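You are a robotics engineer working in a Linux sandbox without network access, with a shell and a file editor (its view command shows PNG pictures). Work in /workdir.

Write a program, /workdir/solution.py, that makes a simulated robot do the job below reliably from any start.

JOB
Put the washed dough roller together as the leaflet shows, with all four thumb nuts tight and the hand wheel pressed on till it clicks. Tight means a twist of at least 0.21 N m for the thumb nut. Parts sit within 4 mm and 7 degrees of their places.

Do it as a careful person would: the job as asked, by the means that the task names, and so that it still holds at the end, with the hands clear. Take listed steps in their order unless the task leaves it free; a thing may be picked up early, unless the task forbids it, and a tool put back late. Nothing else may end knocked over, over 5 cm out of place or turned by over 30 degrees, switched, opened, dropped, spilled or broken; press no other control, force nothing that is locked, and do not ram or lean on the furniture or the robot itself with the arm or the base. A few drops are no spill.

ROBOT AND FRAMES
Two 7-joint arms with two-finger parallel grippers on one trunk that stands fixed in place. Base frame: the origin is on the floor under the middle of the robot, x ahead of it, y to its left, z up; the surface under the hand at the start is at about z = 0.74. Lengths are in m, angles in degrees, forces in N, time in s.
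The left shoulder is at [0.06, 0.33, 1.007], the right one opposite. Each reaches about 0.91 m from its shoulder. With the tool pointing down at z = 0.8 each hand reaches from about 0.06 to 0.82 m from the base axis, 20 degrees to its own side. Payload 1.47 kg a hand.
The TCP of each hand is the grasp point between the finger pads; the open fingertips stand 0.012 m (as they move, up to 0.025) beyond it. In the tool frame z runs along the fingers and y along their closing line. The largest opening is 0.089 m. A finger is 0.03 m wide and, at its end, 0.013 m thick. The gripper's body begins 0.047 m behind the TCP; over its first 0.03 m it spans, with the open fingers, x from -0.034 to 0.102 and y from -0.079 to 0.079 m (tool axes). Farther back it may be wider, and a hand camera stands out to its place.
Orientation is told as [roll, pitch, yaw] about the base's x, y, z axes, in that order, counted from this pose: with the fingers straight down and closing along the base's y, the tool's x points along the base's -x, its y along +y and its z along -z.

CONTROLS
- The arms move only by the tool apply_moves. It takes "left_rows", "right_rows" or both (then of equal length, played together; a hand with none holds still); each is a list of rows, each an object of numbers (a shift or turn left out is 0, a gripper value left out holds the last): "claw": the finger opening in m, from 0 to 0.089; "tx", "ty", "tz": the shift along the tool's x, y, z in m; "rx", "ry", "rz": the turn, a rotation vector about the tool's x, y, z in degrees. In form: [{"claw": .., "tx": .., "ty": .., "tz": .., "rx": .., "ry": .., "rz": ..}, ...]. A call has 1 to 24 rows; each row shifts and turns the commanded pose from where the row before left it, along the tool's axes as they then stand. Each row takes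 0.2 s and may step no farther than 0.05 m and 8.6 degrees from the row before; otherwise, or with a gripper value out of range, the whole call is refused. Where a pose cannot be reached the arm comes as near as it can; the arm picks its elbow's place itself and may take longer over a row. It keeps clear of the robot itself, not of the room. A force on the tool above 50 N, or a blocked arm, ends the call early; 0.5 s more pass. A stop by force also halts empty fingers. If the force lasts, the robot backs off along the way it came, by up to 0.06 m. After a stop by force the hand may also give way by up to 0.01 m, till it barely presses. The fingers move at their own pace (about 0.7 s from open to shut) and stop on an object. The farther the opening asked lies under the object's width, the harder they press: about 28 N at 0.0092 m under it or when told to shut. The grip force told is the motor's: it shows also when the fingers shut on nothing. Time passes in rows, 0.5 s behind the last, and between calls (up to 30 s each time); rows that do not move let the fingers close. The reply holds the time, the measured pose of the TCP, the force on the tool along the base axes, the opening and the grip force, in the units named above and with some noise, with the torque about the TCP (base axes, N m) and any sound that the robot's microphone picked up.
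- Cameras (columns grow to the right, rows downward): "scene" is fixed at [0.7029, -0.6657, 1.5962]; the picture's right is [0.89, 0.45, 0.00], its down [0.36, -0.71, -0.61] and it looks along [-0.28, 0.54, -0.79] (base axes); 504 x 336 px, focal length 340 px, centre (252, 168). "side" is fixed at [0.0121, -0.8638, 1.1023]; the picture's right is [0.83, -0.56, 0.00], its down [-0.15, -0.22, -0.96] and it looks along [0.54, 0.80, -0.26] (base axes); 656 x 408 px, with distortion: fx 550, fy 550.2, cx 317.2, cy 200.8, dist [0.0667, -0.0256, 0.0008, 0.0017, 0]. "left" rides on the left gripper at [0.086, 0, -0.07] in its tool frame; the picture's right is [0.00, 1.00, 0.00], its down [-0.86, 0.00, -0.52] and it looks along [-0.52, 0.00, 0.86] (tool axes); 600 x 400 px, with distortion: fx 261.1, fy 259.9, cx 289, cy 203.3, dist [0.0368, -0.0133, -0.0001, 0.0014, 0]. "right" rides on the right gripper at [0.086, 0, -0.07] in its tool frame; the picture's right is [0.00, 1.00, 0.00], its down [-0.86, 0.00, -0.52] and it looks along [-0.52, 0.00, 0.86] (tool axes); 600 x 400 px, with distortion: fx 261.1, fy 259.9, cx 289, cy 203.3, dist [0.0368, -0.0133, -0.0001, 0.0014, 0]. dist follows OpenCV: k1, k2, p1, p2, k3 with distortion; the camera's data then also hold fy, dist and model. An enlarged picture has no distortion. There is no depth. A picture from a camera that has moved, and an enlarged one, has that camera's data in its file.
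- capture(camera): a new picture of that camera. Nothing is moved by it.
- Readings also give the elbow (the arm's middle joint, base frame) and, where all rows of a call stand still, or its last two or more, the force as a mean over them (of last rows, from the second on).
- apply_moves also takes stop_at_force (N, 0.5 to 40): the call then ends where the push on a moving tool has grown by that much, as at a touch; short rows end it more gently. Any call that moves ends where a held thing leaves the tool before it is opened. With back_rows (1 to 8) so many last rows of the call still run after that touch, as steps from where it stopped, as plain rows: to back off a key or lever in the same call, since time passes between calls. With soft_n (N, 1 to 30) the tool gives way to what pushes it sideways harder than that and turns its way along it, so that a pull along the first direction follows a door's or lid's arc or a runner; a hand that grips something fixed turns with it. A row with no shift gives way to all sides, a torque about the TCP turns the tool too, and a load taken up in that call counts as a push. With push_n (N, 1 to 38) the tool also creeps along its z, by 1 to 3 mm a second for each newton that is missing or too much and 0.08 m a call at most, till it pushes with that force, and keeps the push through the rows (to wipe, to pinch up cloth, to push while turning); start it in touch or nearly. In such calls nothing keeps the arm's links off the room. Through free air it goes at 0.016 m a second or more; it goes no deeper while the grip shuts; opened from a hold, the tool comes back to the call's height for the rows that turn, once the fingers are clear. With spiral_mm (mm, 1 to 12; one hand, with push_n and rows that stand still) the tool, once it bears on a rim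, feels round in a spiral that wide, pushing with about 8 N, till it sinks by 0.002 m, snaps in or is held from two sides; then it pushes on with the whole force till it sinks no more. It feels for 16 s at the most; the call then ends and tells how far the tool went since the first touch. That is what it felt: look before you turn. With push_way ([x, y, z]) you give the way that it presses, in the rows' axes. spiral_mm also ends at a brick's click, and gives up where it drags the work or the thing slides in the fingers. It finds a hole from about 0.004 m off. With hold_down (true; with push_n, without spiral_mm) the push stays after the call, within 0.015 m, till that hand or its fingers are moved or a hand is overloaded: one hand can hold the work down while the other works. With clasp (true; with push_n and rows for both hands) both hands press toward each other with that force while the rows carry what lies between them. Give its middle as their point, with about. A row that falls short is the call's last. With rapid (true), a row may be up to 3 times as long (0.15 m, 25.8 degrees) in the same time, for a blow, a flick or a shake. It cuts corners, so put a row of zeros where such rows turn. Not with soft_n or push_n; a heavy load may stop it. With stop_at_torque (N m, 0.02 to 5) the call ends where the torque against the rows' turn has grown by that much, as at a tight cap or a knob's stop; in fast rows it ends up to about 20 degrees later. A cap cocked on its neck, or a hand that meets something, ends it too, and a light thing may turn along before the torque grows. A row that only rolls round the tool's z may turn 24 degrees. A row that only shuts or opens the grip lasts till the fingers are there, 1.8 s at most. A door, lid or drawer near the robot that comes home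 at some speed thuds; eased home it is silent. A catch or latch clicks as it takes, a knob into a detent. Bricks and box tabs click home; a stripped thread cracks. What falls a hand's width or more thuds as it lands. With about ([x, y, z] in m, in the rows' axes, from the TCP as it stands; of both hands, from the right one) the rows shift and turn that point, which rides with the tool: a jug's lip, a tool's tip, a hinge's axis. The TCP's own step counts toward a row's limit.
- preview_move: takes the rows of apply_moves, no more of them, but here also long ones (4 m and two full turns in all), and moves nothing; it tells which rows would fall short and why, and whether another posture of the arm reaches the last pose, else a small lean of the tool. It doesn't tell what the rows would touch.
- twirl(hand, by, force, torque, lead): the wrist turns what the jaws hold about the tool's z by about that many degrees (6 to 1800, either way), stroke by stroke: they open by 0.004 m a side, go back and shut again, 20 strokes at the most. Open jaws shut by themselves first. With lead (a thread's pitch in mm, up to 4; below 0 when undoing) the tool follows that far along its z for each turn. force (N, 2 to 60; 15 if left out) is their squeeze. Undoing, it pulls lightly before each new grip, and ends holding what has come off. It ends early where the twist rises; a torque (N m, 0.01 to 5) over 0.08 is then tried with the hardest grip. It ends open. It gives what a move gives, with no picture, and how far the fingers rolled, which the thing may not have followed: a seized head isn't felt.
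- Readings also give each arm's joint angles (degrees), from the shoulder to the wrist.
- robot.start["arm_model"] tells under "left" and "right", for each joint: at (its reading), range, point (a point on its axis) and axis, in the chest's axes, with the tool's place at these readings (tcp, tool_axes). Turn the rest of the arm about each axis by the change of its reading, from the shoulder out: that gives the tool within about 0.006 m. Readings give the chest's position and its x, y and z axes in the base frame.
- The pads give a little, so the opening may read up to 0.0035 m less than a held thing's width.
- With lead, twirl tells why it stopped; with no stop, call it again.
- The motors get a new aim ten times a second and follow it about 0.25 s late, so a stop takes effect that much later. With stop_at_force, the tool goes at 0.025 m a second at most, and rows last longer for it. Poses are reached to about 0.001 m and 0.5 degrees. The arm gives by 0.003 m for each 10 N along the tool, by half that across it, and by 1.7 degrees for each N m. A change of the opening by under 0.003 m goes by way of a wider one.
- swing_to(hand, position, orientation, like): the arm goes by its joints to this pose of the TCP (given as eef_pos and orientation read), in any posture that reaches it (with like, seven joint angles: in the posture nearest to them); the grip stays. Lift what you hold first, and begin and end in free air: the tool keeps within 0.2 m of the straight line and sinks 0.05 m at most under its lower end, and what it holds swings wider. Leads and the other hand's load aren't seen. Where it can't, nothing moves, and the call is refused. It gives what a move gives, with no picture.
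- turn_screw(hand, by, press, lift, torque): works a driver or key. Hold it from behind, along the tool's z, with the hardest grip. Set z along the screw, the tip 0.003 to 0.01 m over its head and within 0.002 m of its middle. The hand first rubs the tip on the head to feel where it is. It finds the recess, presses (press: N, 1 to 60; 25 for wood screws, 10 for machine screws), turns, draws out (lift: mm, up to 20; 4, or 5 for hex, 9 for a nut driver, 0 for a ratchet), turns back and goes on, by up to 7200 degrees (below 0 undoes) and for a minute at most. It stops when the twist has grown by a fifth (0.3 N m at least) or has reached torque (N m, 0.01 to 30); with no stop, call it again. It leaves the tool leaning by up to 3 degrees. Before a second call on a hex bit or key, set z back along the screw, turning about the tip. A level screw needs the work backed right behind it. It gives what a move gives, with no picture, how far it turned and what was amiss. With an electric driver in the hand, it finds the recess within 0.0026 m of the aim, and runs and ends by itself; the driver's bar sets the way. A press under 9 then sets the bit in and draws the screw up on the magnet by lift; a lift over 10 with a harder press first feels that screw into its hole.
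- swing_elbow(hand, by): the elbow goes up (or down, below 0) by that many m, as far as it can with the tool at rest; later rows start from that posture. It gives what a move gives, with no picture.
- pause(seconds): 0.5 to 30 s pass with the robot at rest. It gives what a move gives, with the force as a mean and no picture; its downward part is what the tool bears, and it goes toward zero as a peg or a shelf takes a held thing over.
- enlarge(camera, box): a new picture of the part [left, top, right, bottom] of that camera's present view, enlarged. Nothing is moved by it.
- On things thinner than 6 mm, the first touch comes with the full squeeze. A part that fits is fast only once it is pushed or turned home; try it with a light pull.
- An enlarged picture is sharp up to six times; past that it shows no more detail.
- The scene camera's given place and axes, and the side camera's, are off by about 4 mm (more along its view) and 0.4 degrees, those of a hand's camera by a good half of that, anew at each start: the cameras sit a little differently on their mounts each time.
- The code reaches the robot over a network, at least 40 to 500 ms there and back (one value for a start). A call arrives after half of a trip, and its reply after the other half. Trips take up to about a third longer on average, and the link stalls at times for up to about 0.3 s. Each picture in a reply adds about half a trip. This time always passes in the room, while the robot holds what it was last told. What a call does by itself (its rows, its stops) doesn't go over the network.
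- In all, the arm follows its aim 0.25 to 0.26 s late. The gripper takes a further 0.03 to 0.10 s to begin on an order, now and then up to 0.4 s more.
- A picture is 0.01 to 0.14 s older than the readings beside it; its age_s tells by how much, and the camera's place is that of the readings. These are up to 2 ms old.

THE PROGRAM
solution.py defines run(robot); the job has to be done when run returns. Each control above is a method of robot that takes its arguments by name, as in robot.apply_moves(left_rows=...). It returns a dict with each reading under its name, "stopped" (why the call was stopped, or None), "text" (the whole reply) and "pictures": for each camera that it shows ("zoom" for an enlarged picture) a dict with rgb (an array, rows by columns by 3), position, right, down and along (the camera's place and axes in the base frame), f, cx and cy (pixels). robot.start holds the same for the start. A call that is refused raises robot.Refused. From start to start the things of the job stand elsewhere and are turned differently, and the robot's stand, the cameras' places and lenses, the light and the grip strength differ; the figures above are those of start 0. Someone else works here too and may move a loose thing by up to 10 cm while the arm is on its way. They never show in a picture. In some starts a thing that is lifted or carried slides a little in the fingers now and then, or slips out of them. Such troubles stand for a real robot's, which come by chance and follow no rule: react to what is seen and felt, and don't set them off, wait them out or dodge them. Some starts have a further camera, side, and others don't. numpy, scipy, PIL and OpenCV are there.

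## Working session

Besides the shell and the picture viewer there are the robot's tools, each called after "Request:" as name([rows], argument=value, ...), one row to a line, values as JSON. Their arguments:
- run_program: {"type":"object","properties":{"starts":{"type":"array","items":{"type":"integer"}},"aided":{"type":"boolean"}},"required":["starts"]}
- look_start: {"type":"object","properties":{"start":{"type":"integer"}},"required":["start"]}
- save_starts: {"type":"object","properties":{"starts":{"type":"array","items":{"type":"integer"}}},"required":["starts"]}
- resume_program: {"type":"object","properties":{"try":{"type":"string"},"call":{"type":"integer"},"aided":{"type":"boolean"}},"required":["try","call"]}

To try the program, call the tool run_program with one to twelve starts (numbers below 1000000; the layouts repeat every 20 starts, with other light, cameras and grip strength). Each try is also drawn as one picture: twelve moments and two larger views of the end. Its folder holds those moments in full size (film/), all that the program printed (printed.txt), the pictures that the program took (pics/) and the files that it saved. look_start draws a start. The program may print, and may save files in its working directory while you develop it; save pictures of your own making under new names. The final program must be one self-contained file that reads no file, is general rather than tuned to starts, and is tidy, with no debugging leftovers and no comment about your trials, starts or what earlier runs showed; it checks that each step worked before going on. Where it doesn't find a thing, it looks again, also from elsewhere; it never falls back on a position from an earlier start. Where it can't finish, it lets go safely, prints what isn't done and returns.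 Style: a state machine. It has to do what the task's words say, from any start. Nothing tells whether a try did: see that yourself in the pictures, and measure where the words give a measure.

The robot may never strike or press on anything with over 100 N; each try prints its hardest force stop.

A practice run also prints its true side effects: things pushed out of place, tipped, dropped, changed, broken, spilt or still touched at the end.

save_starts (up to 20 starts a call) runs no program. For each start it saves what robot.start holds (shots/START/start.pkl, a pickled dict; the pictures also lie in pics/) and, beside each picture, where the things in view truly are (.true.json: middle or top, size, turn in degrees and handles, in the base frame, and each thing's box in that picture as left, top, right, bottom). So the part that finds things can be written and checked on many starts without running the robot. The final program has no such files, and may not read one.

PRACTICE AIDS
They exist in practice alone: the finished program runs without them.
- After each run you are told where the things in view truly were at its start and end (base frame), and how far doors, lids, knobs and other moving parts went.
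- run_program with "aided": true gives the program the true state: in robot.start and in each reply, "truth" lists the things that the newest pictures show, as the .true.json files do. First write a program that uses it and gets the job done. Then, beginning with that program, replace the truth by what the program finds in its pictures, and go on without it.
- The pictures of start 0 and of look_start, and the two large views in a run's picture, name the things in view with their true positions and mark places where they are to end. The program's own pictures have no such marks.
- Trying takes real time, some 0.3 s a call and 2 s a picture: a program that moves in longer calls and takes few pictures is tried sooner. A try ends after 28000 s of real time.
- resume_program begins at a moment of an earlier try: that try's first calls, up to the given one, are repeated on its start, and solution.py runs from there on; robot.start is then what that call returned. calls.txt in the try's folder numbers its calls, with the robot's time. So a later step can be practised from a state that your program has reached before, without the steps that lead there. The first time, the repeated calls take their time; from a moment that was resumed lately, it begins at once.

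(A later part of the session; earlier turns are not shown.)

```bash
cd /workdir && cat src/30_camera.py src/32_fit.py src/34_find.py
```

```text
# ------------------------------------------------------------------ cameras

# For each colour: the angle of (log red / green, log blue / green), its tolerance,
# and the strengths at which the colour sets in and is full.
HUES = {RED: (1, 20, 0.16, 0.32), GREEN: (-147, 22, 0.2, 0.36), YELLOW: (-80, 11, 0.34, 0.50),
        BLUE: (126, 18, 0.2, 0.34), ORANGE: (-53, 12, 0.28, 0.40), WOOD: (-58, 18, 0.11, 0.19)}
SLOPE_UNIT = 1 / 8192


def ramp(values, low, high):
    return np.clip((values - low) / (high - low), 0, 1)


def chroma_of(shade):
    return shade[..., [0, 2]] - shade[..., 1:2]


class Camera:
    """A hand camera, with its colour cast and the mount that calibration finds for it."""

    def __init__(self, arm):
        self.arm, self.mount, self.offsets = arm, CAMERA_MOUNT, []
        picture = arm.robot.start["pictures"][arm.side]
        shade = cv2.blur(np.log(picture["rgb"].astype(np.float32) + 10), (5, 5))[::4, ::4]
        chromas = chroma_of(shade[shade.min(2) > np.log(70)])
        self.cast = np.zeros(2, np.float32)
        for radius in (0.3, 0.25, 0.2, 0.15, 0.12, 0.1):
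            near = np.linalg.norm(chromas - self.cast, axis=1) < radius
            self.cast = np.median(chromas[near], axis=0) if near.any() else self.cast
        self.first = View(self, picture)

    def take(self, around=None):
        """A new view; enlarged if there are points (base frame) that it should be filled with."""
        robot, side = self.arm.robot, self.arm.side
        if around is not None:
            pixels = self.first.pixels(carry(inverse(self.arm.now @ self.mount), around))
            limit = self.first.size
            half = np.clip(np.ptp(pixels, axis=0) / limit, 0.25, 1).max() * limit / 2
            middle = np.clip((pixels.min(0) + pixels.max(0)) / 2, half, limit - half)
            if half[0] < 0.4 * limit[0]:
                frame = [int(value) for value in np.r_[middle - half, middle + half]]
                return View(self, robot.enlarge(camera=side, box=frame)["pictures"]["zoom"])
        return View(self, robot.capture(camera=side)["pictures"][side])


class View:
    """One picture without distortion, and where it was taken from."""

    def __init__(self, camera, picture):
        self.camera = camera
        self.focal = np.array([picture["f"], picture.get("fy") or picture["f"]])
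        self.centre = np.array([picture["cx"], picture["cy"]]) + (-0.25, -0.5)
        self.rgb = picture["rgb"]
        self.size = np.array(self.rgb.shape[1::-1])
        self.matrix = np.vstack([np.c_[np.diag(self.focal), self.centre], Z])
        if picture.get("dist") is not None:
            sources, _ = cv2.initUndistortRectifyMap(self.matrix, np.array(picture["dist"], float), None, self.matrix,
                                                     self.size.tolist(), cv2.CV_32FC2)
            self.rgb = cv2.remap(self.rgb, sources, None, cv2.INTER_CUBIC, borderMode=cv2.BORDER_REPLICATE)
        left, _, right = np.linalg.svd(np.array([picture["right"], picture["down"], picture["along"]]).T)
        given = pose(picture["position"], left @ right) @ inverse(CAMERA_MOUNT)
        camera.offsets.append(twist_between(given, camera.arm.now))
        self.tool = nudge(given, np.median(camera.offsets, axis=0))
        self.hand = hand_at(camera.arm.width), self.tool
        self.likenesses = {}

    @property
    def eye(self):
        return self.tool @ self.camera.mount

    def pixels(self, seen):
        return seen[..., :2] / np.maximum(seen[..., 2:], 0.005) * self.focal + self.centre

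    def project(self, points):
        return self.pixels(carry(inverse(self.eye), points))

    def rays(self, pixels):
        ahead = (np.reshape(pixels, (-1, 2)) - self.centre) / self.focal
        return unit(np.c_[ahead, np.ones(len(ahead))] @ self.eye[:3, :3].T)

    def inside(self, pixels, border=0):
        return ((pixels >= border) & (pixels <= self.size - 1 - border)).all(-1)

    def covered(self, solids, at, margin):
        """The pixels that the posed solids take up."""
        mask, into = np.zeros(self.size[::-1], np.uint8), inverse(self.eye) @ at
        for solid in solids:
            seen = carry(into, solid.corners)
            if seen[:, 2].max() > 0.02:
                cv2.fillConvexPoly(mask, cv2.convexHull(self.pixels(seen).astype(np.int32)), 1)
        return cv2.dilate(mask, np.ones((2 * margin + 1,) * 2, np.uint8)) > 0

    def free(self):
        """Where the picture is not taken up by the hand."""
        return ~self.covered(self.hand[0].solids[:5], self.tool, 3)

    def shade(self):
        return cv2.GaussianBlur(np.log(self.rgb.astype(np.float32) + 20), (0, 0), 0.6)

    def slopes(self):
        shade = self.shade()
        return [cv2.Scharr(shade, -1, dx, 1 - dx, scale=1 / 32 / SLOPE_UNIT).astype(np.int16) for dx in (1, 0)]

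    def likeness(self, colour):
        """How much each pixel looks like the colour, from 0 to 255."""
        if colour not in self.likenesses:
            smooth = cv2.GaussianBlur(self.rgb.astype(np.float32), (0, 0), 0.7)
            red, green, blue = cv2.split(np.log(smooth + 10))
            strength, angle = cv2.cartToPolar(red - green - self.camera.cast[0], blue - green - self.camera.cast[1],
                                              angleInDegrees=True)
            light = functools.reduce(np.maximum, cv2.split(smooth))
            light /= np.percentile(light[::4, ::4][self.free[::4, ::4]], 75)
            if colour in HUES:
                hue, tolerance, faint, full = HUES[colour]
                result = ramp(np.abs(wrapped(angle - hue)), 1.5 * tolerance, 0.7 * tolerance) * ramp(strength, faint, full)
                result *= ramp(light, 0.4, 0.6) if colour == WOOD else 1
            elif colour == BLACK:
                result = ramp(light, 0.62, 0.42) * ramp(strength, 0.36, 0.22)
            else:
                result = ramp(light, 0.25, 0.45) * ramp(strength, 0.20, 0.11)
            self.likenesses[colour] = (255 * result).astype(np.uint8)
        return self.likenesses[colour]


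def looking_at(point, yaw, distance, tilt=0.0, ahead=15.0, aside=0.0):
    """The tool pose whose camera has the point so many degrees ahead of and aside from its axis.

    At tilt 0 the tool is upright; a positive tilt makes the camera look more level.
    """
    eye = upright_tool(0 * Z, yaw) @ turn(Y, -tilt) @ CAMERA_MOUNT
    way = (eye @ turn(X, ahead) @ turn(Y, aside))[:3, 2]
    return pose(point - distance * way, eye[:3, :3]) @ inverse(CAMERA_MOUNT)


# ------------------------------------------------------------------ fitting shapes to the edges in pictures

def sample(image, pixels):
    return cv2.remap(image, pixels, None, cv2.INTER_LINEAR, borderMode=cv2.BORDER_REPLICATE).astype(np.float32)


def in_sight(eye, points, blockers):
    """Which of the points no blocker, a (shape, pose), hides from the eye."""
    result = np.ones(len(points), bool)
    lengths = np.linalg.norm(points - eye, axis=1)
    ways = (points - eye) / lengths[:, None]
    for shape, at in blockers:
        middle = carry(at, shape.middle) - eye
        along = np.clip(ways @ middle, 0, lengths)
        near = result & (middle @ middle - 2 * along * (ways @ middle) + along ** 2 < shape.half @ shape.half)
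        if near.any():
            into = inverse(at)
            result[near] = shape.entry(carry(into, eye), carry(into, points[near])) > 1 - 0.0012 / lengths[near]
    return result


class Marks:
    """Points on the edges of a posed shape that a view shows, and the picture's edges found across each."""

    def __init__(self, view, shape, at, blockers, reach, most):
        eye = view.eye
        points, tangents, colours = shape.outline(carry(inverse(at), eye[:3, 3]))
        points, tangents = carry(at, points), tangents @ at[:3, :3].T
        seen = carry(inverse(eye), points)
        chosen = np.flatnonzero((seen[:, 2] > 0.02) & view.inside(view.pixels(seen), 6))
        chosen = chosen[::1 + len(chosen) // most]
        chosen = chosen[in_sight(eye[:3, 3], points[chosen], [view.hand, (shape, at), *blockers])]
        self.view, self.count = view, len(chosen)
        if self.count < 8:
            return
        points, seen = points[chosen], seen[chosen]
        self.pixels = view.pixels(seen)
        step = view.project(points + 1e-4 * tangents[chosen]) - self.pixels
        self.scale = view.focal[0] / np.median(seen[:, 2])
        self.weights = np.minimum(np.linalg.norm(step, axis=1) * 1.5e4 / self.scale, 1)
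        self.normals = unit(step) @ [[0, 1], [-1, 0]]
        pull = np.c_[self.normals, -(self.normals * seen[:, :2]).sum(1) / seen[:, 2]] * view.focal[0] / seen[:, 2:]
        self.mount_rates = -np.c_[pull, np.cross(seen, pull)]
        pull = pull @ eye[:3, :3].T
        self.rates = np.c_[pull, np.cross(points - at[:3, 3], pull)]
        self.noise = np.hypot(0.35, 0.00025 * self.scale)
        self.half = int(np.clip(reach * self.scale, 3, 90)) + 2
        self.read_across(colours[chosen])

    def read_across(self, colours):
        view, steps = self.view, np.arange(-self.half, self.half + 1)
        places = (self.pixels[:, None] + steps[:, None] * self.normals[:, None]).astype(np.float32)
        by_x, by_y = (sample(slope, places) for slope in view.slopes)
        x, y = self.normals.T[:, :, None, None].astype(np.float32) * SLOPE_UNIT
        across, along = (np.sqrt(np.einsum("ijk,ijk->ij", slope, slope))
                         for slope in (by_x * x + by_y * y, by_y * x - by_x * y))
        strength = np.maximum(across - 0.8 * along - 0.008, 0)
        evidence = strength / (strength + 0.035)
        for colour in set(colours) - {HOLE, PLAIN}:
            rows = colours == colour
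            tinted = ndimage.maximum_filter1d(sample(view.likeness(colour), places[rows]), 5) / 255
            evidence[rows] *= 0.3 + 0.7 * tinted
        before, here, after = across[:, :-2], across[:, 1:-1], across[:, 2:]
        self.peaks = evidence[:, 1:-1] * ((here >= before) & (here > after))
        bend = np.minimum(before - 2 * here + after, -1e-6)
        self.places = steps[1:-1] + np.clip(0.5 * (before - after) / bend, -1, 1)

    def match(self, expected, blur):
        """For each mark, the likeliest edge near where it is expected: its place, and how much it counts."""
        width = np.hypot(self.noise * 1.6, blur * self.scale)
        likely = self.peaks * np.exp(-0.5 * ((self.places - expected[:, None]) / width) ** 2)
        best = np.arange(self.count), likely.argmax(1)
        return self.places[best], likely[best] * self.weights

    def scores(self, twists, blur):
        """How well the edges would be met after each of the twists."""
        width = np.hypot(0.8, blur * self.scale)
        offsets = np.arange(-int(2.5 * width), int(2.5 * width) + 1)
        rows = slice(None, None, 1 + self.count // 90)
        table = np.exp(ndimage.grey_dilation(np.log(self.peaks[rows] + 1e-4), structure=-0.5 * (offsets[None] / width) ** 2))
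        table = (table - 0.7 * table.mean(1, keepdims=True)) * self.weights[rows, None]
        columns = (twists @ self.rates[rows].T + self.half - 0.5).astype(int).clip(0, table.shape[1] - 1)
        return table.take(columns + table.shape[1] * np.arange(len(table))).mean(1) * self.count


def marks_in(views, shape, at, blockers, reach, most=260):
    found = [Marks(view, shape, at, blockers, reach, most) for view in views]
    return [marks for marks in found if marks.count >= 8]


def freedom(shifts, degrees, axes=np.eye(3), lever=(0, 0, 0)):
    """How far a pose may be off along and about each of the axes, as a map from unit noise to twists.

    The lever leads from the point that it turns about to its origin.
    """
    result = np.kron(np.eye(2), axes) * np.r_[np.ones(3) * shifts, np.radians(np.ones(3) * degrees)]
    result[:3] += np.cross(result[3:].T, lever).T
    return result


@dataclass
class Fit:
    """A pose, the share of the shape's edges that the pictures show there, and how many were looked for."""
    at: np.ndarray
    support: float = 0.0
    count: int = 0


def search(shape, start, views, blockers, loose, most=260, draws=1200):
    """A rough fit: the pose, within the freedom, that meets the most edges."""
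    at_middle = loose[:3] + np.cross(loose[3:].T, start[:3, :3] @ shape.middle).T
    reach = np.linalg.norm(at_middle, 2) + np.linalg.norm(loose[3:], 2) * np.linalg.norm(shape.half) * 0.6
    marks = marks_in(views, shape, start, blockers, 1.6 * reach, most)
    if not marks:
        return Fit(start)
    chance, best = np.random.default_rng(0), np.zeros((1, 6))
    for share, count in ((1.0, draws), (0.35, draws // 20), (0.15, draws // 20)):
        twists = np.repeat(best, count, axis=0)
        twists = np.vstack([best, twists + share * chance.uniform(-1.3, 1.3, twists.shape) @ loose.T])
        scores = sum(each.scores(twists, 0.17 * reach * share ** 0.5) for each in marks)
        best = twists[np.argsort(-scores)[:8]]
    count = sum(each.count for each in marks)
    return Fit(nudge(start, best[0]), scores.max() / count, count)


def fit(shape, start, views, blockers, loose, wide=True):
    """Fits a shape to the views, from a start that is off by about the freedom `loose` at most."""
    at = search(shape, start, views, blockers, loose).at if wide else start
    for blurs in ((0.0012, 0.001, 0.0008, 0.0006), (0.0005, 0.0003, 0.0)):
        marks = marks_in(views, shape, at, blockers, 0.003)
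        if not marks:
            return Fit(start)
        gone, change = np.linalg.pinv(loose) @ twist_between(start, at), np.zeros(6)
        for blur in blurs:
            normal, pulls = np.eye(6), -gone
            for each in marks:
                rates = each.rates @ loose
                places, weights = each.match(rates @ change, blur)
                weighted = rates.T * weights / (2 * each.noise ** 2)
                normal, pulls = normal + weighted @ rates, pulls + weighted @ places
            change = np.linalg.solve(normal, pulls)
        at = nudge(at, loose @ change)
    met = sum(each.match(each.rates @ loose @ change, 0)[1].sum() for each in marks)
    return Fit(at, met / sum(each.weights.sum() for each in marks), sum(each.count for each in marks))


def best_of(fits):
    return max(fits, key=lambda found: found.support)


def calibrate(things, freedoms, views, blurs):
    """Adjusts the camera mounts together with the poses of the things."""
    cameras = list(dict.fromkeys(view.camera for view in views))
    mount_loose = freedom(0.003, 0.3)
    size = 6 * (len(cameras) + len(things))
    for blur in blurs:
        normal, pulls = np.eye(size), np.zeros(size)
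        for k, camera in enumerate(cameras):
            gone = twist_between(np.eye(4), inverse(CAMERA_MOUNT) @ camera.mount)
            pulls[6 * k:6 * k + 6] = -np.linalg.solve(mount_loose, gone)
        for k, (thing, loose) in enumerate(zip(things, freedoms), len(cameras)):
            blockers = [other.body for other in things if other is not thing]
            for marks in marks_in(views, *thing.body, blockers, 0.001 + 2.5 * blur):
                index = np.r_[6 * cameras.index(marks.view.camera) + np.arange(6), 6 * k + np.arange(6)]
                rates = np.c_[marks.mount_rates @ mount_loose, marks.rates @ loose]
                places, weights = marks.match(np.zeros(marks.count), blur)
                weighted = rates.T * weights / (2 * marks.noise ** 2)
                normal[np.ix_(index, index)] += weighted @ rates
                pulls[index] += weighted @ places
        changes = np.linalg.solve(normal, pulls).reshape(-1, 6)
        for camera, change in zip(cameras, changes):
            camera.mount = camera.mount @ nudge(np.eye(4), mount_loose @ change)
        for thing, loose, change in zip(things, freedoms, changes[len(cameras):]):
            thing.at = nudge(thing.at, loose @ change)


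# ------------------------------------------------------------------ finding things in a set of views

class Chart:
    """A grid over a stretch of the table, onto which the views are laid at a chosen height."""

    def __init__(self, views, low, high, cell, known=()):
        self.views, self.low, self.cell = views, np.array(low), cell
        self.size = tuple(((np.array(high) - low) / cell).astype(int).tolist())
        self.masks = [255 * view.free.astype(np.uint8) for view in views]
        self.hide(known)

    def hide(self, bodies):
        """Leaves out the pixels that these (shape, pose) take up."""
        for (view, mask), (shape, at) in itertools.product(zip(self.views, self.masks), bodies):
            mask[view.covered(shape.solids, at, 1)] = 0

    def places(self, cells):
        return self.low + np.asarray(cells) * self.cell

    def blend(self, height, image_of, then=np.float32):
        """The mean over the views of image_of(view), laid onto the grid; and the weight behind it."""
        total, weight = 0, 1e-3
        x, y = np.meshgrid(*(np.float32(self.low[k] + np.arange(self.size[k]) * self.cell) for k in (0, 1)))
        plane = np.array([[self.cell, 0, self.low[0]], [0, self.cell, self.low[1]], [0, 0, height]])
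        flags = cv2.INTER_LINEAR | cv2.WARP_INVERSE_MAP
        for view, mask in zip(self.views, self.masks):
            eye = view.eye
            warp = view.matrix @ eye[:3, :3].T @ (plane - np.outer(eye[:3, 3], Z))
            over_x, over_y, over_z = eye[:3, 3].tolist()
            slant = cv2.magnitude(x - over_x, y - over_y) / max(over_z - float(height), 0.01)
            share = cv2.warpPerspective(mask, warp, self.size, flags=flags) * ramp(slant, 1.5, 0.4) / 255
            laid = cv2.warpPerspective(image_of(view), warp, self.size, flags=flags, borderMode=cv2.BORDER_REPLICATE)
            total, weight = total + np.atleast_3d(then(laid)) * share[..., None], weight + share
        return (total / np.maximum(weight, 0.25)[..., None]).squeeze(), weight

    def colour(self, colour, height):
        return self.blend(height, lambda view: view.likeness(colour))[0] / 255

    def edges(self, height):
        """The edges at that height, as the cosine and sine of twice their direction, times their strength."""
        def directions(shade):
            by_x, by_y = (cv2.Scharr(shade, -1, dx, 1 - dx, scale=1 / 32) for dx in (1, 0))
            xx, xy, yy = (cv2.transform(product, np.ones((1, 3))) for product in (by_x ** 2, by_x * by_y, by_y ** 2))
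            return np.dstack([yy - xx, -2 * xy]) / (xx + yy + 0.06 ** 2)[..., None]
        return cv2.GaussianBlur(self.blend(height, View.shade, directions)[0], (0, 0), 0.8)

    def peaks(self, scores, spacing, count, least):
        tops = np.argwhere((scores == ndimage.maximum_filter(scores, int(2 * spacing / self.cell) + 1)) & (scores > least))
        return tops[np.argsort(-scores[tuple(tops.T)])[:count]]

    def patches(self, mask, close, least_width):
        """The outlines of the mask's patches, with small gaps closed and narrow pieces left out."""
        for operation, size in ((cv2.MORPH_CLOSE, close), (cv2.MORPH_OPEN, least_width)):
            disc = cv2.getStructuringElement(cv2.MORPH_ELLIPSE, (int(size / self.cell) | 1,) * 2)
            mask = cv2.morphologyEx(mask.astype(np.uint8), operation, disc)
        outlines = cv2.findContours(mask, cv2.RETR_EXTERNAL, cv2.CHAIN_APPROX_SIMPLE)[0]
        return [outline for outline in outlines if cv2.contourArea(outline) * self.cell ** 2 > least_width ** 2 / 2]


def filtered(image, kernel):
    return cv2.filter2D(image, -1, kernel.astype(np.float32), borderType=cv2.BORDER_CONSTANT)


def standing(shape, turned, ground):
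    """The pose, over the origin, in which the shape rests on the ground."""
    return moved(turned, (ground - carry(turned, shape.corners)[:, 2].min()) * Z)


def outline_guesses(chart, shape, resting, yaws, count):
    """Poses where the shape's outline from above meets edges and has the right colour inside."""
    colour = shape.solids[0].colour
    points, tangents, _ = shape.outline(carry(inverse(resting), carry(resting, shape.middle) + Z))
    points, tangents = carry(resting, points), tangents @ resting[:3, :3].T
    level = np.abs(tangents[:, 2]) < 0.7
    heights = points[level, 2]
    height = heights[np.argmax((np.abs(heights - heights[:, None]) < 0.003).sum(1))]
    chosen = level & (np.abs(points[:, 2] - height) < 0.008)
    points, angles = points[chosen], 2 * np.arctan2(tangents[chosen, 1], tangents[chosen, 0])
    faces = [carry(resting, solid.corners) for solid in shape.solids if solid.colour == colour]
    faces = [face for face in faces if face[:, 2].max() > height - 0.008]
    edges, tint = chart.edges(height), chart.colour(colour, height)
    half = int(np.linalg.norm(points[:, :2], axis=1).max() / chart.cell) + 2
    top, best = np.zeros_like(tint), np.zeros_like(tint)
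    for yaw in yaws:
        kernels, spin = np.zeros((3, 2 * half + 1, 2 * half + 1), np.float32), turn(Z, yaw)
        column, row = (carry(spin, points)[:, :2] / chart.cell + half).round().astype(int).T
        for kernel, wave in zip(kernels, (np.cos, np.sin)):
            np.add.at(kernel, (row, column), wave(angles + 2 * np.radians(yaw)) / len(points))
        for face in faces:
            corners = (carry(spin, face)[:, :2] / chart.cell + half).round().astype(np.int32)
            cv2.fillConvexPoly(kernels[2], cv2.convexHull(corners), 1)
        met = filtered(edges[..., 0], kernels[0]) + filtered(edges[..., 1], kernels[1])
        scores = met * filtered(tint, kernels[2] / kernels[2].sum())
        best[scores > top], top = yaw, np.maximum(scores, top)
    return [shift(*chart.places((column, row))) @ turn(Z, best[row, column]) @ resting
            for row, column in chart.peaks(top, 0.02, count, 0.07)]


def patch_guesses(chart, colour, radius, heights, count):
    """The middles of patches of the colour that are about that large, each with its score."""
    half = int(2 * radius / chart.cell)
    distance = np.hypot(*np.mgrid[-half:half + 1, -half:half + 1]) * chart.cell / radius
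    inner, outer = distance < 0.8, (distance > 1.4) & (distance < 2)
    scores = [filtered(chart.colour(colour, height), inner / inner.sum() - outer / outer.sum()) for height in heights]
    best, top = np.argmax(scores, 0), np.max(scores, 0)
    return [(np.r_[chart.places((column, row)), heights[best[row, column]]], top[row, column])
            for row, column in chart.peaks(top, 1.2 * radius, count, 0.22)]


def triangulated(views):
    """The places of the features that are seen in two of the views."""
    sift = cv2.SIFT_create(contrastThreshold=0.03)
    features = []
    for view in views:
        keys, looks = sift.detectAndCompute(cv2.cvtColor(view.rgb, cv2.COLOR_RGB2GRAY), view.free.astype(np.uint8))
        if len(keys) > 1:
            features.append((view.eye[:3, 3], view.rays([key.pt for key in keys]), looks))
    points = [np.zeros((0, 3))]
    for (eye, rays, looks), (other_eye, other_rays, other_looks) in itertools.combinations(features, 2):
        pairs = np.array([(best.queryIdx, best.trainIdx) for best, second in cv2.BFMatcher().knnMatch(looks, other_looks, 2)
                          if best.distance < 0.75 * second.distance], int).reshape(-1, 2)
        first, second = rays[pairs[:, 0]], other_rays[pairs[:, 1]]
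        normal = np.cross(first, second)
        sine = np.linalg.norm(normal, axis=1) + 1e-9
        depth = (np.cross(other_eye - eye, second) * normal).sum(1) / sine ** 2
        meet = (sine > 0.15) & (np.abs(normal @ (other_eye - eye)) < 0.002 * sine) & (depth > 0.1)
        points.append((eye + first * depth[:, None])[meet])
    return np.vstack(points)


def find_leaflet(views):
    """A wedge that holds the leaning leaflet, in a list; the list is empty if no such sheet shows."""
    points = triangulated(views)
    points = points[(points[:, 2] > TABLE + 0.015) & (points[:, 2] < TABLE + 0.4)]
    if len(points) < 60:
        return []
    first, second, third = points[np.random.default_rng(0).integers(len(points), size=(3, 500))]
    normals = unit(np.cross(second - first, third - first))
    on = np.abs(points @ normals.T - (normals * first).sum(1)) < 0.004
    on &= (np.abs(normals[:, 2]) < 0.9) & (np.linalg.norm(normals, axis=1) > 0.5)
    points = points[on[:, on.sum(0).argmax()]]
    if len(points) < 60:
        return []
    middle = points.mean(0)
    normal = np.linalg.svd(points - middle, full_matrices=False)[2][2]
    across = unit(np.cross(Z, normal))
    up = np.cross(normal, across)
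    sides = np.percentile((points - middle) @ across, (2, 98)) + span(0.04)
    face = [middle + side * across + (height - middle[2]) * up / up[2]
            for side in sides for height in (TABLE, np.percentile(points[:, 2], 99) + 0.06)]
    return [Solid(face + [(x + 0.02, y, TABLE) for x, y, _ in face])]
```

```bash
cd /workdir && cat src/36_relief.py src/40_scene.py src/45_plan.py
```

```text
# ------------------------------------------------------------------ room to move in

class Relief:
    """The height of everything on the table, on a grid of 1 mm."""
    LOW, SIZE, CELL, UNIT = np.array([0.0, -0.85]), np.array([1100, 1750]), 0.001, 0.0001

    def __init__(self, bodies, ground=None):
        self.heights = np.zeros(self.SIZE[::-1], np.int16) if ground is None else ground.heights.copy()
        self.grown = {0: self.heights}
        for shape, at in bodies:
            for solid in shape.solids:
                self.add(solid, at)

    def cells(self, points):
        return np.clip((points[..., :2] - self.LOW) / self.CELL + 0.5, 0, self.SIZE - 1).astype(int)

    def add(self, solid, at):
        cells = self.cells(carry(at, solid.corners))
        (left, near), (right, far) = cells.min(0), cells.max(0) + 1
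        x = self.LOW[0] + np.arange(left, right) * self.CELL
        y = self.LOW[1] + np.arange(near, far)[:, None] * self.CELL
        top, bottom = np.inf, -np.inf
        for normal, offset in zip(solid.planes[:, :3] @ at[:3, :3].T, solid.planes[:, 3]):
            rise = normal[2] if abs(normal[2]) > 1e-6 else 1e-6
            height = (normal @ at[:3, 3] - offset - normal[0] * x - normal[1] * y) / rise
            top, bottom = (np.minimum(top, height), bottom) if rise > 0 else (top, np.maximum(bottom, height))
        window = self.heights[near:far, left:right]
        window[:] = np.maximum(window, np.where(top >= bottom, (top - TABLE) / self.UNIT + 0.5, 0))

    def lift(self, points, margin=0.0):
        """How far the points must rise to be over all that lies within the margin, sideways, of them."""
        cells = round(margin / self.CELL)
        if cells not in self.grown:
            form = cv2.MORPH_ELLIPSE if 1 < cells < 10 else cv2.MORPH_RECT
            self.grown[cells] = cv2.dilate(self.heights, cv2.getStructuringElement(form, (2 * cells + 1,) * 2))
        column, row = self.cells(points).T
        return (TABLE + self.grown[cells][row, column] * self.UNIT - points[:, 2]).max()

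    def rested(self, shape, at):
        return moved(at, self.lift(carry(at, shape.points)) * Z)

    def tightness(self, tool, width, opening):
        """How little room the hand has at this pose as it closes on a part; infinite if it has none."""
        fingers, rest = (carry(tool, points) for points in hand_skin(hand_at(width), hand_at(opening)))
        cost = 0.0
        for margin, more in ((0.005, 0.3), (0.003, 0.8), (0.002, 1.2), (0.001, np.inf)):
            if self.lift(fingers, margin) < -0.0012:
                break
            cost += more
        for margin, more in ((0.009, 0.8), (0.005, 1.2), (0.003, 2.0), (0.002, np.inf)) if cost < np.inf else ():
            if self.lift(rest, margin) < -margin:
                break
            cost += more
        return cost

    def route(self, arm, goal, load=()):
        """Poses that take the hand, and the points of its load, to the goal over everything."""
        points = np.vstack([*hand_skin(hand_at(arm.width)), np.reshape(load, (-1, 3))])[::2]
        line = [arm.now, *arm.between(arm.now, goal, 0.02)]
        height = min(max(at[2, 3] + self.lift(carry(at, points), 0.02) for at in line) + 0.025, TABLE + 0.38)
        corners = [arm.now, *(moved(at, max(height - at[2, 3], 0) * Z) for at in (arm.now, goal)), goal]
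        return [arm.pulled_in(at) for start, end in zip(corners, corners[1:]) if max(apart(start, end)) > 1e-4
                for at in arm.between(start, end, 0.04)] or [goal]


# ------------------------------------------------------------------ what is where

@dataclass(eq=False)
class Thing:
    """A part on the table; until it is `exact`, only its place is known, and that roughly."""
    kind: Kind
    at: np.ndarray
    exact: bool = True

    @property
    def body(self):
        return self.kind.shape if self.exact else self.kind.bulk, self.at

    @property
    def middle(self):
        return carry(self.at, self.kind.shape.middle)

    def surroundings(self, margin):
        return carry(self.at, box(*zip(self.kind.shape.middle - self.kind.shape.half - margin,
                                       self.kind.shape.middle + self.kind.shape.half + margin)).corners)


class Scene:
    """The base, the parts fitted to it, the loose parts, and everything else that is on the table."""
    BASE_FREEDOM = freedom((0.004, 0.004, 0.00005), (0, 0, 2.5))

    def __init__(self):
        self.base, self.fitted, self.loose = None, [], []
        self.leaflet, self.cradles, self.blanks = [], [], []
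        self.front, self.ground, self.reliefs = 0.2, Relief([]), {}

    def bodies(self, without=None):
        machine = [self.base.body] if self.base else []
        machine += [(step.kind.shape, self.base.at @ step.seat) for step in self.fitted]
        return machine + [thing.body for thing in self.loose if thing is not without]

    def relief(self, without=None):
        bodies = self.bodies(without)
        key = self.ground, *(at.tobytes() for _, at in bodies)
        if key not in self.reliefs:
            self.reliefs = {key: Relief(bodies, self.ground)}
        return self.reliefs[key]

    def read(self, views, wanted):
        """Finds the base, the wanted parts (a count for each kind) and the lie of the ground in the views."""
        self.find_base(views)
        self.loose = []
        self.leaflet = find_leaflet(views) or self.leaflet
        self.front = self.find_front(views)
        hidden = [(Shape([solid]), UPRIGHT) for solid in self.leaflet]
        chart = self.chart(views, 0.003, self.bodies() + hidden, self.front - 0.04)
        for kind in wanted:
            if not kind.patch:
                self.find_large(chart, kind, wanted[kind])
        if not self.fitted:
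            lying = [freedom(0.002, (0 if thing.kind.grips is ROLLER_GRIPS else 1, 1, 2), thing.at[:3, :3])
                     for thing in self.loose]
            calibrate([self.base, *self.loose], [self.BASE_FREEDOM, *lying], views, (0.001, 0.0005, 0.0003, 0))
        chart = self.chart(views, 0.002, self.bodies() + hidden, self.front + 0.002)
        self.map_ground(chart)
        for kind in sorted(wanted, key=lambda kind: -kind.patch):
            if kind.patch:
                self.find_small(chart, kind, wanted[kind])
        self.cradles = self.cradles or [thing.body for thing in self.loose
                                        if thing.kind in (STEEL_ROLLER, WOODEN_ROLLER, BAR, WHEEL)]

    def chart(self, views, cell, known, near):
        middle = self.base.at[1, 3]
        return Chart(views, (near, middle - 0.68), (0.90, middle + 0.66), cell, known)

    def find_base(self, views):
        shape, found = BASE.shape, Fit(None)
        upper = [(step.kind.shape, step.seat) for step in self.fitted]
        if self.base:
            found = fit(shape, self.base.at, views, [(part, self.base.at @ seat) for part, seat in upper],
                        self.BASE_FREEDOM)
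        if found.support < 0.4:
            chart = Chart(views, (0.15, -0.45), (0.85, 0.55), 0.004)
            for guess in outline_guesses(chart, shape, standing(shape, UPRIGHT, TABLE), range(0, 180, 6), 3):
                found = best_of([found, fit(shape, guess, views, [(part, guess @ seat) for part, seat in upper],
                                            self.BASE_FREEDOM)])
        if found.at is None:
            raise Trouble("the base is not to be seen")
        base = Thing(BASE, found.at)
        if not self.fitted:
            calibrate([base], [self.BASE_FREEDOM], views, (0.003, 0.002, 0.0015, 0.001, 0.0005))
            found = fit(shape, base.at, views, [], self.BASE_FREEDOM, wide=False)
        if found.support < 0.25:
            raise Trouble("the base is not to be seen")
        if self.base and self.base.at[:3, 0] @ base.at[:3, 0] < 0:
            base.at = base.at @ turn(Z, 180)
        self.base = base

    def find_front(self, views):
        """The table's front edge: where the dark floor gives way to the light top."""
        middle = self.base.at[1, 3]
        chart = Chart(views, (0.12, middle - 0.35), (self.base.at[0, 3], middle + 0.35), 0.003)
        shade, weight = chart.blend(TABLE, View.shade)
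        seen = weight > 0.25
        rises = (np.diff(shade.mean(2), axis=1) * (seen[:, 1:] & seen[:, :-1])).mean(0)
        return chart.places((ndimage.gaussian_filter1d(rises, 1).argmax() + 0.5, 0))[0]

    def find_large(self, chart, kind, count):
        rolls = kind.grips is ROLLER_GRIPS
        for rest in kind.rests:
            resting = standing(kind.shape, rest, BOARD_TOP + (0.002 if kind is BAR else -0.003))
            yaws = range(0, 360 if kind is STEEL_ROLLER or rest is not UPRIGHT else 180, 6)
            fits = []
            for guess in outline_guesses(chart, kind.shape, resting, yaws, count + 3):
                axes, lever = (guess @ inverse(rest))[:3, :3], -guess[:3, :3] @ kind.shape.middle
                loose = freedom((0.005, 0.005, 0.008), (0 if rolls else 3, 3, 3), axes, lever)
                fits.append(fit(kind.shape, guess, chart.views, self.bodies(), loose))
            for found in sorted(fits, key=lambda found: -found.support):
                thing = Thing(kind, found.at)
                taken = any(np.linalg.norm(thing.middle - other.middle) < 0.03 for other in self.loose)
                if count and found.support > 0.34 and found.count > 100 and not taken:
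                    self.loose.append(thing)
                    chart.hide([thing.body])
                    count -= 1
            if not count:
                return

    def find_small(self, chart, kind, count):
        height = kind.shape.half[2]
        guesses = patch_guesses(chart, kind.shape.solids[0].colour, kind.patch,
                                [ground + 1.2 * height for ground in (TABLE, BOARD_TOP)], count + 4)

        def promise(guess):
            return guess[1] - 0.3 * sum(np.linalg.norm((guess[0] - blank)[:2]) < 0.015 for blank in self.blanks)

        for place, _ in sorted(guesses, key=promise, reverse=True)[:count]:
            at = self.ground.rested(kind.shape, pose(place - kind.shape.middle))
            self.loose.append(Thing(kind, at, exact=False))
            chart.hide([self.loose[-1].body])

    def map_ground(self, chart):
        """Maps the boards and the clutter; the room to the left of the boards is unknown and kept out of."""
        wood, weight = chart.blend(BOARD_TOP, lambda view: view.likeness(WOOD))
        boards = [cv2.boxPoints(cv2.minAreaRect(outline)) for outline in chart.patches(wood > 128, 0.07, 0.09)]
        odd = (weight > 0.25) & (wood / 255 + chart.colour(PLAIN, TABLE) + chart.colour(BLACK, TABLE) < 0.4)
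        odd = cv2.fillPoly(odd.astype(np.uint8), [board.astype(np.int32) for board in boards], 0) if boards else odd
        clutter = [prism(chart.places(cv2.approxPolyDP(cv2.convexHull(outline), 1.5, True)[:, 0]), TABLE + 0.055)
                   for outline in chart.patches(odd, 0.02, 0.05)]
        boards = [prism(chart.places(board), BOARD_TOP) for board in boards]
        left = max([self.base.at[1, 3] + 0.40] + [board.corners[:, 1].max() for board in boards]) + 0.16
        beyond = box((0, 1.1), (left, left + 0.3), (TABLE, TABLE + 0.6))
        self.ground = Relief([(Shape([*boards, *clutter, *self.leaflet, beyond]), UPRIGHT)])
        chart.hide([(Shape([solid]), UPRIGHT) for solid in clutter])

    def orient(self, thing, views):
        """Finds out from close views how a small part lies."""
        shape, blockers, found = thing.kind.shape, self.bodies(thing), Fit(thing.at)
        ground = self.relief(thing)
        for batch, degrees in zip(thing.kind.orientations, ((8, 8, 13), 15)):
            rough = []
            for turned in batch:
                start = moved(turned, thing.middle - carry(turned, shape.middle))
                start = moved(start, np.clip(ground.lift(carry(start, shape.points)), -0.006, 0.006) * Z)
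                loose = freedom(0.0045, degrees, lever=-turned[:3, :3] @ shape.middle)
                rough.append(search(shape, start, views, [], loose, most=110, draws=600))
            for start in sorted(rough, key=lambda each: -each.support)[:6]:
                loose = freedom(0.0015, 6, lever=-start.at[:3, :3] @ shape.middle)
                found = best_of([found, fit(shape, start.at, views, blockers, loose)])
            if found.support > 0.55:
                break
        return found

    def clearings(self, arms, radius):
        """The flattest open places: one for each arm and one for both."""
        relief, stride = Relief(self.cradles, self.relief()), 5
        heights = relief.heights[::stride, ::stride] * relief.UNIT + TABLE
        places = relief.LOW + np.dstack(np.mgrid[:heights.shape[0], :heights.shape[1]][::-1]) * stride * relief.CELL
        room = sum(ndimage.distance_transform_edt((np.abs(heights - level) < 0.001) & (places[..., 0] > self.front))
                   for level in (TABLE, BOARD_TOP)) * stride * relief.CELL
        awkward = [np.maximum(np.abs(np.linalg.norm(places - arm.shoulder[:2], axis=2) - 0.45) - 0.12, 0) for arm in arms]
        far = np.linalg.norm(places - self.base.at[:2, 3], axis=2)
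        scores = np.minimum(room, radius + 0.015) + 0.3 * np.minimum(room, radius + 0.05) - 0.03 * far
        return [places.reshape(-1, 2)[np.argmax(scores - 0.4 * cost)] for cost in (sum(awkward), *awkward)]


# ------------------------------------------------------------------ planning

PICK_ROOM, RELEASE_ROOM = (0.018, 0.011, 0.006), (0.009, 0.005)


@dataclass(eq=False)
class Spot:
    """A pose that a part is taken from or brought to, and where, from there, it waits on the way."""
    at: np.ndarray
    waiting: np.ndarray
    step: Step = None


@dataclass
class Stance:
    """How a hand stands at a spot, and how far its fingers open there."""
    cost: float = np.inf
    tool: np.ndarray = None
    opening: float = 0.0


@dataclass
class Plan:
    cost: float = np.inf
    arm: Arm = None
    grip: Grip = None
    pick: Stance = None
    goal: Spot = None


def on_table(at):
    return Spot(at, 0.055 * Z)


def seat_of(step, base):
    """The step's spot; the part waits before its entry, and higher than the rods."""
    waiting = (step.entry + 0.008) * np.array(step.out, float)
    waiting[2] = ROD_TOP + 0.014 - carry(step.seat, step.kind.shape.corners)[:, 2].min()
    return Spot(base.at @ step.seat, base.at[:3, :3] @ waiting, step)


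class Planner:
    """Chooses arm, grip and stances for one part."""

    def __init__(self, arms, scene, part):
        self.arms, self.scene, self.kind = arms, scene, part.kind
        self.relief, self.stances = scene.relief(part), {}

    def stance(self, arm, spot, grip, rooms):
        key = arm, spot, grip, rooms
        if key not in self.stances:
            options, best = [], Stance()
            for same in self.kind.symmetries:
                tool = spot.at @ same @ grip.at
                if tool[2, 2] < -0.47:
                    lean = np.degrees(np.arccos(min(-tool[2, 2], 1)))
                    options.append((lean / 40 + max(arm.strain(tool), arm.strain(moved(tool, spot.waiting))), tool))
            for (cost, tool), (rank, room) in itertools.product(sorted(options, key=lambda o: o[0]), enumerate(rooms)):
                cost, opening = cost + 0.4 * rank, grip.width + room
                if cost < best.cost and not grip.fouls(self.kind.shape, opening):
                    cost += self.relief.tightness(tool, grip.width, opening)
                    best = Stance(cost, tool, opening) if cost < best.cost else best
            self.stances[key] = best
        return self.stances[key]

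    def direct(self, origin, goals, most=np.inf):
        """The best way to bring the part to one of the goals in one grip."""
        best = Plan(most)
        for grip, arm in itertools.product(sorted(self.kind.grips, key=lambda grip: grip.cost), self.arms):
            if grip.cost >= best.cost:
                break
            pick = self.stance(arm, origin, grip, PICK_ROOM)
            for goal in goals if grip.cost + pick.cost < best.cost else ():
                cost = grip.cost + pick.cost + self.stance(arm, goal, grip, RELEASE_ROOM).cost
                best = Plan(cost, arm, grip, pick, goal) if cost < best.cost else best
        return best if best.arm else Plan()

    def lay_bys(self):
        """Spots on open ground where the part can be set down."""
        shape, spots = self.kind.shape, []
        for place in self.scene.clearings(self.arms, np.linalg.norm(shape.half)):
            for turned in products(turns(Z, 45), self.kind.rests):
                at = self.relief.rested(shape, moved(turned, np.r_[place, TABLE] - carry(turned, shape.middle)))
                points = carry(at, shape.points)
                level = abs(points[:, 2].min() - TABLE - self.relief.lift(np.r_[place, TABLE][None])) < 0.001
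                new = all(max(apart(at @ same, spot.at)) > 0.05 for spot in spots[-24:] for same in self.kind.symmetries)
                if level and new and self.relief.lift(points, 0.009) < 0.001 and points[:, 0].min() > self.scene.front:
                    spots.append(on_table(at))
        return spots

    def plan(self, origin, goals):
        """Straight to a goal if that goes well enough; else by way of a lay-by, to change the grip or the hand."""
        best = self.direct(origin, goals)
        if best.cost > 9:
            total = best.cost - 3
            for spot in self.lay_bys():
                onward = self.direct(spot, goals, total)
                first = self.direct(origin, [spot], total - onward.cost) if onward.arm else Plan()
                if first.arm:
                    best, total = first, first.cost + onward.cost
        return best


def vantages(arm, thing, scene, count, avoid=()):
    """Tool poses from which the hand camera has a good look at the thing, each from another side."""
    relief, blockers = scene.relief(), scene.bodies(thing)
    probes = carry(thing.at, thing.kind.shape.points[::len(thing.kind.shape.points) // 30])
    hand = hand_skin(hand_at(arm.width))[1][::4]
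    options = []
    for off, ahead, aside in itertools.product(range(-120, 121, 40), (25, 6), (-26, -13, 0, 13, 26)):
        tool = looking_at(thing.middle, arm.bearing(thing.at) + 180 + off, 0.29, 0, ahead, aside)
        if arm.strain(tool) < np.inf and relief.lift(carry(tool, hand), 0.02) < -0.02:
            eye = carry(tool, CAMERA_MOUNT[:3, 3])
            way = unit(thing.middle - eye)
            hidden = 1 - in_sight(eye, probes, blockers).mean()
            options.append((4 * hidden + 3 * (1 + way[2]) + 0.3 * arm.strain(tool), tool, way))
    chosen, ways, last = [], [unit(thing.middle - view.eye[:3, 3]) for view in avoid], arm.now
    for _ in range(count if options else 0):
        def cost(option):
            angle = min([np.degrees(np.arccos(min(option[2] @ other, 1))) for other in ways] + [32])
            trip = np.linalg.norm(option[1][:3, 3] - last[:3, 3]) + abs(arm.roll_for(option[1]) - arm.roll_for(last)) / 250
            return option[0] + trip - angle / 12
        _, last, way = min(options, key=cost)
        chosen.append(last)
        ways.append(way)
    return chosen
```

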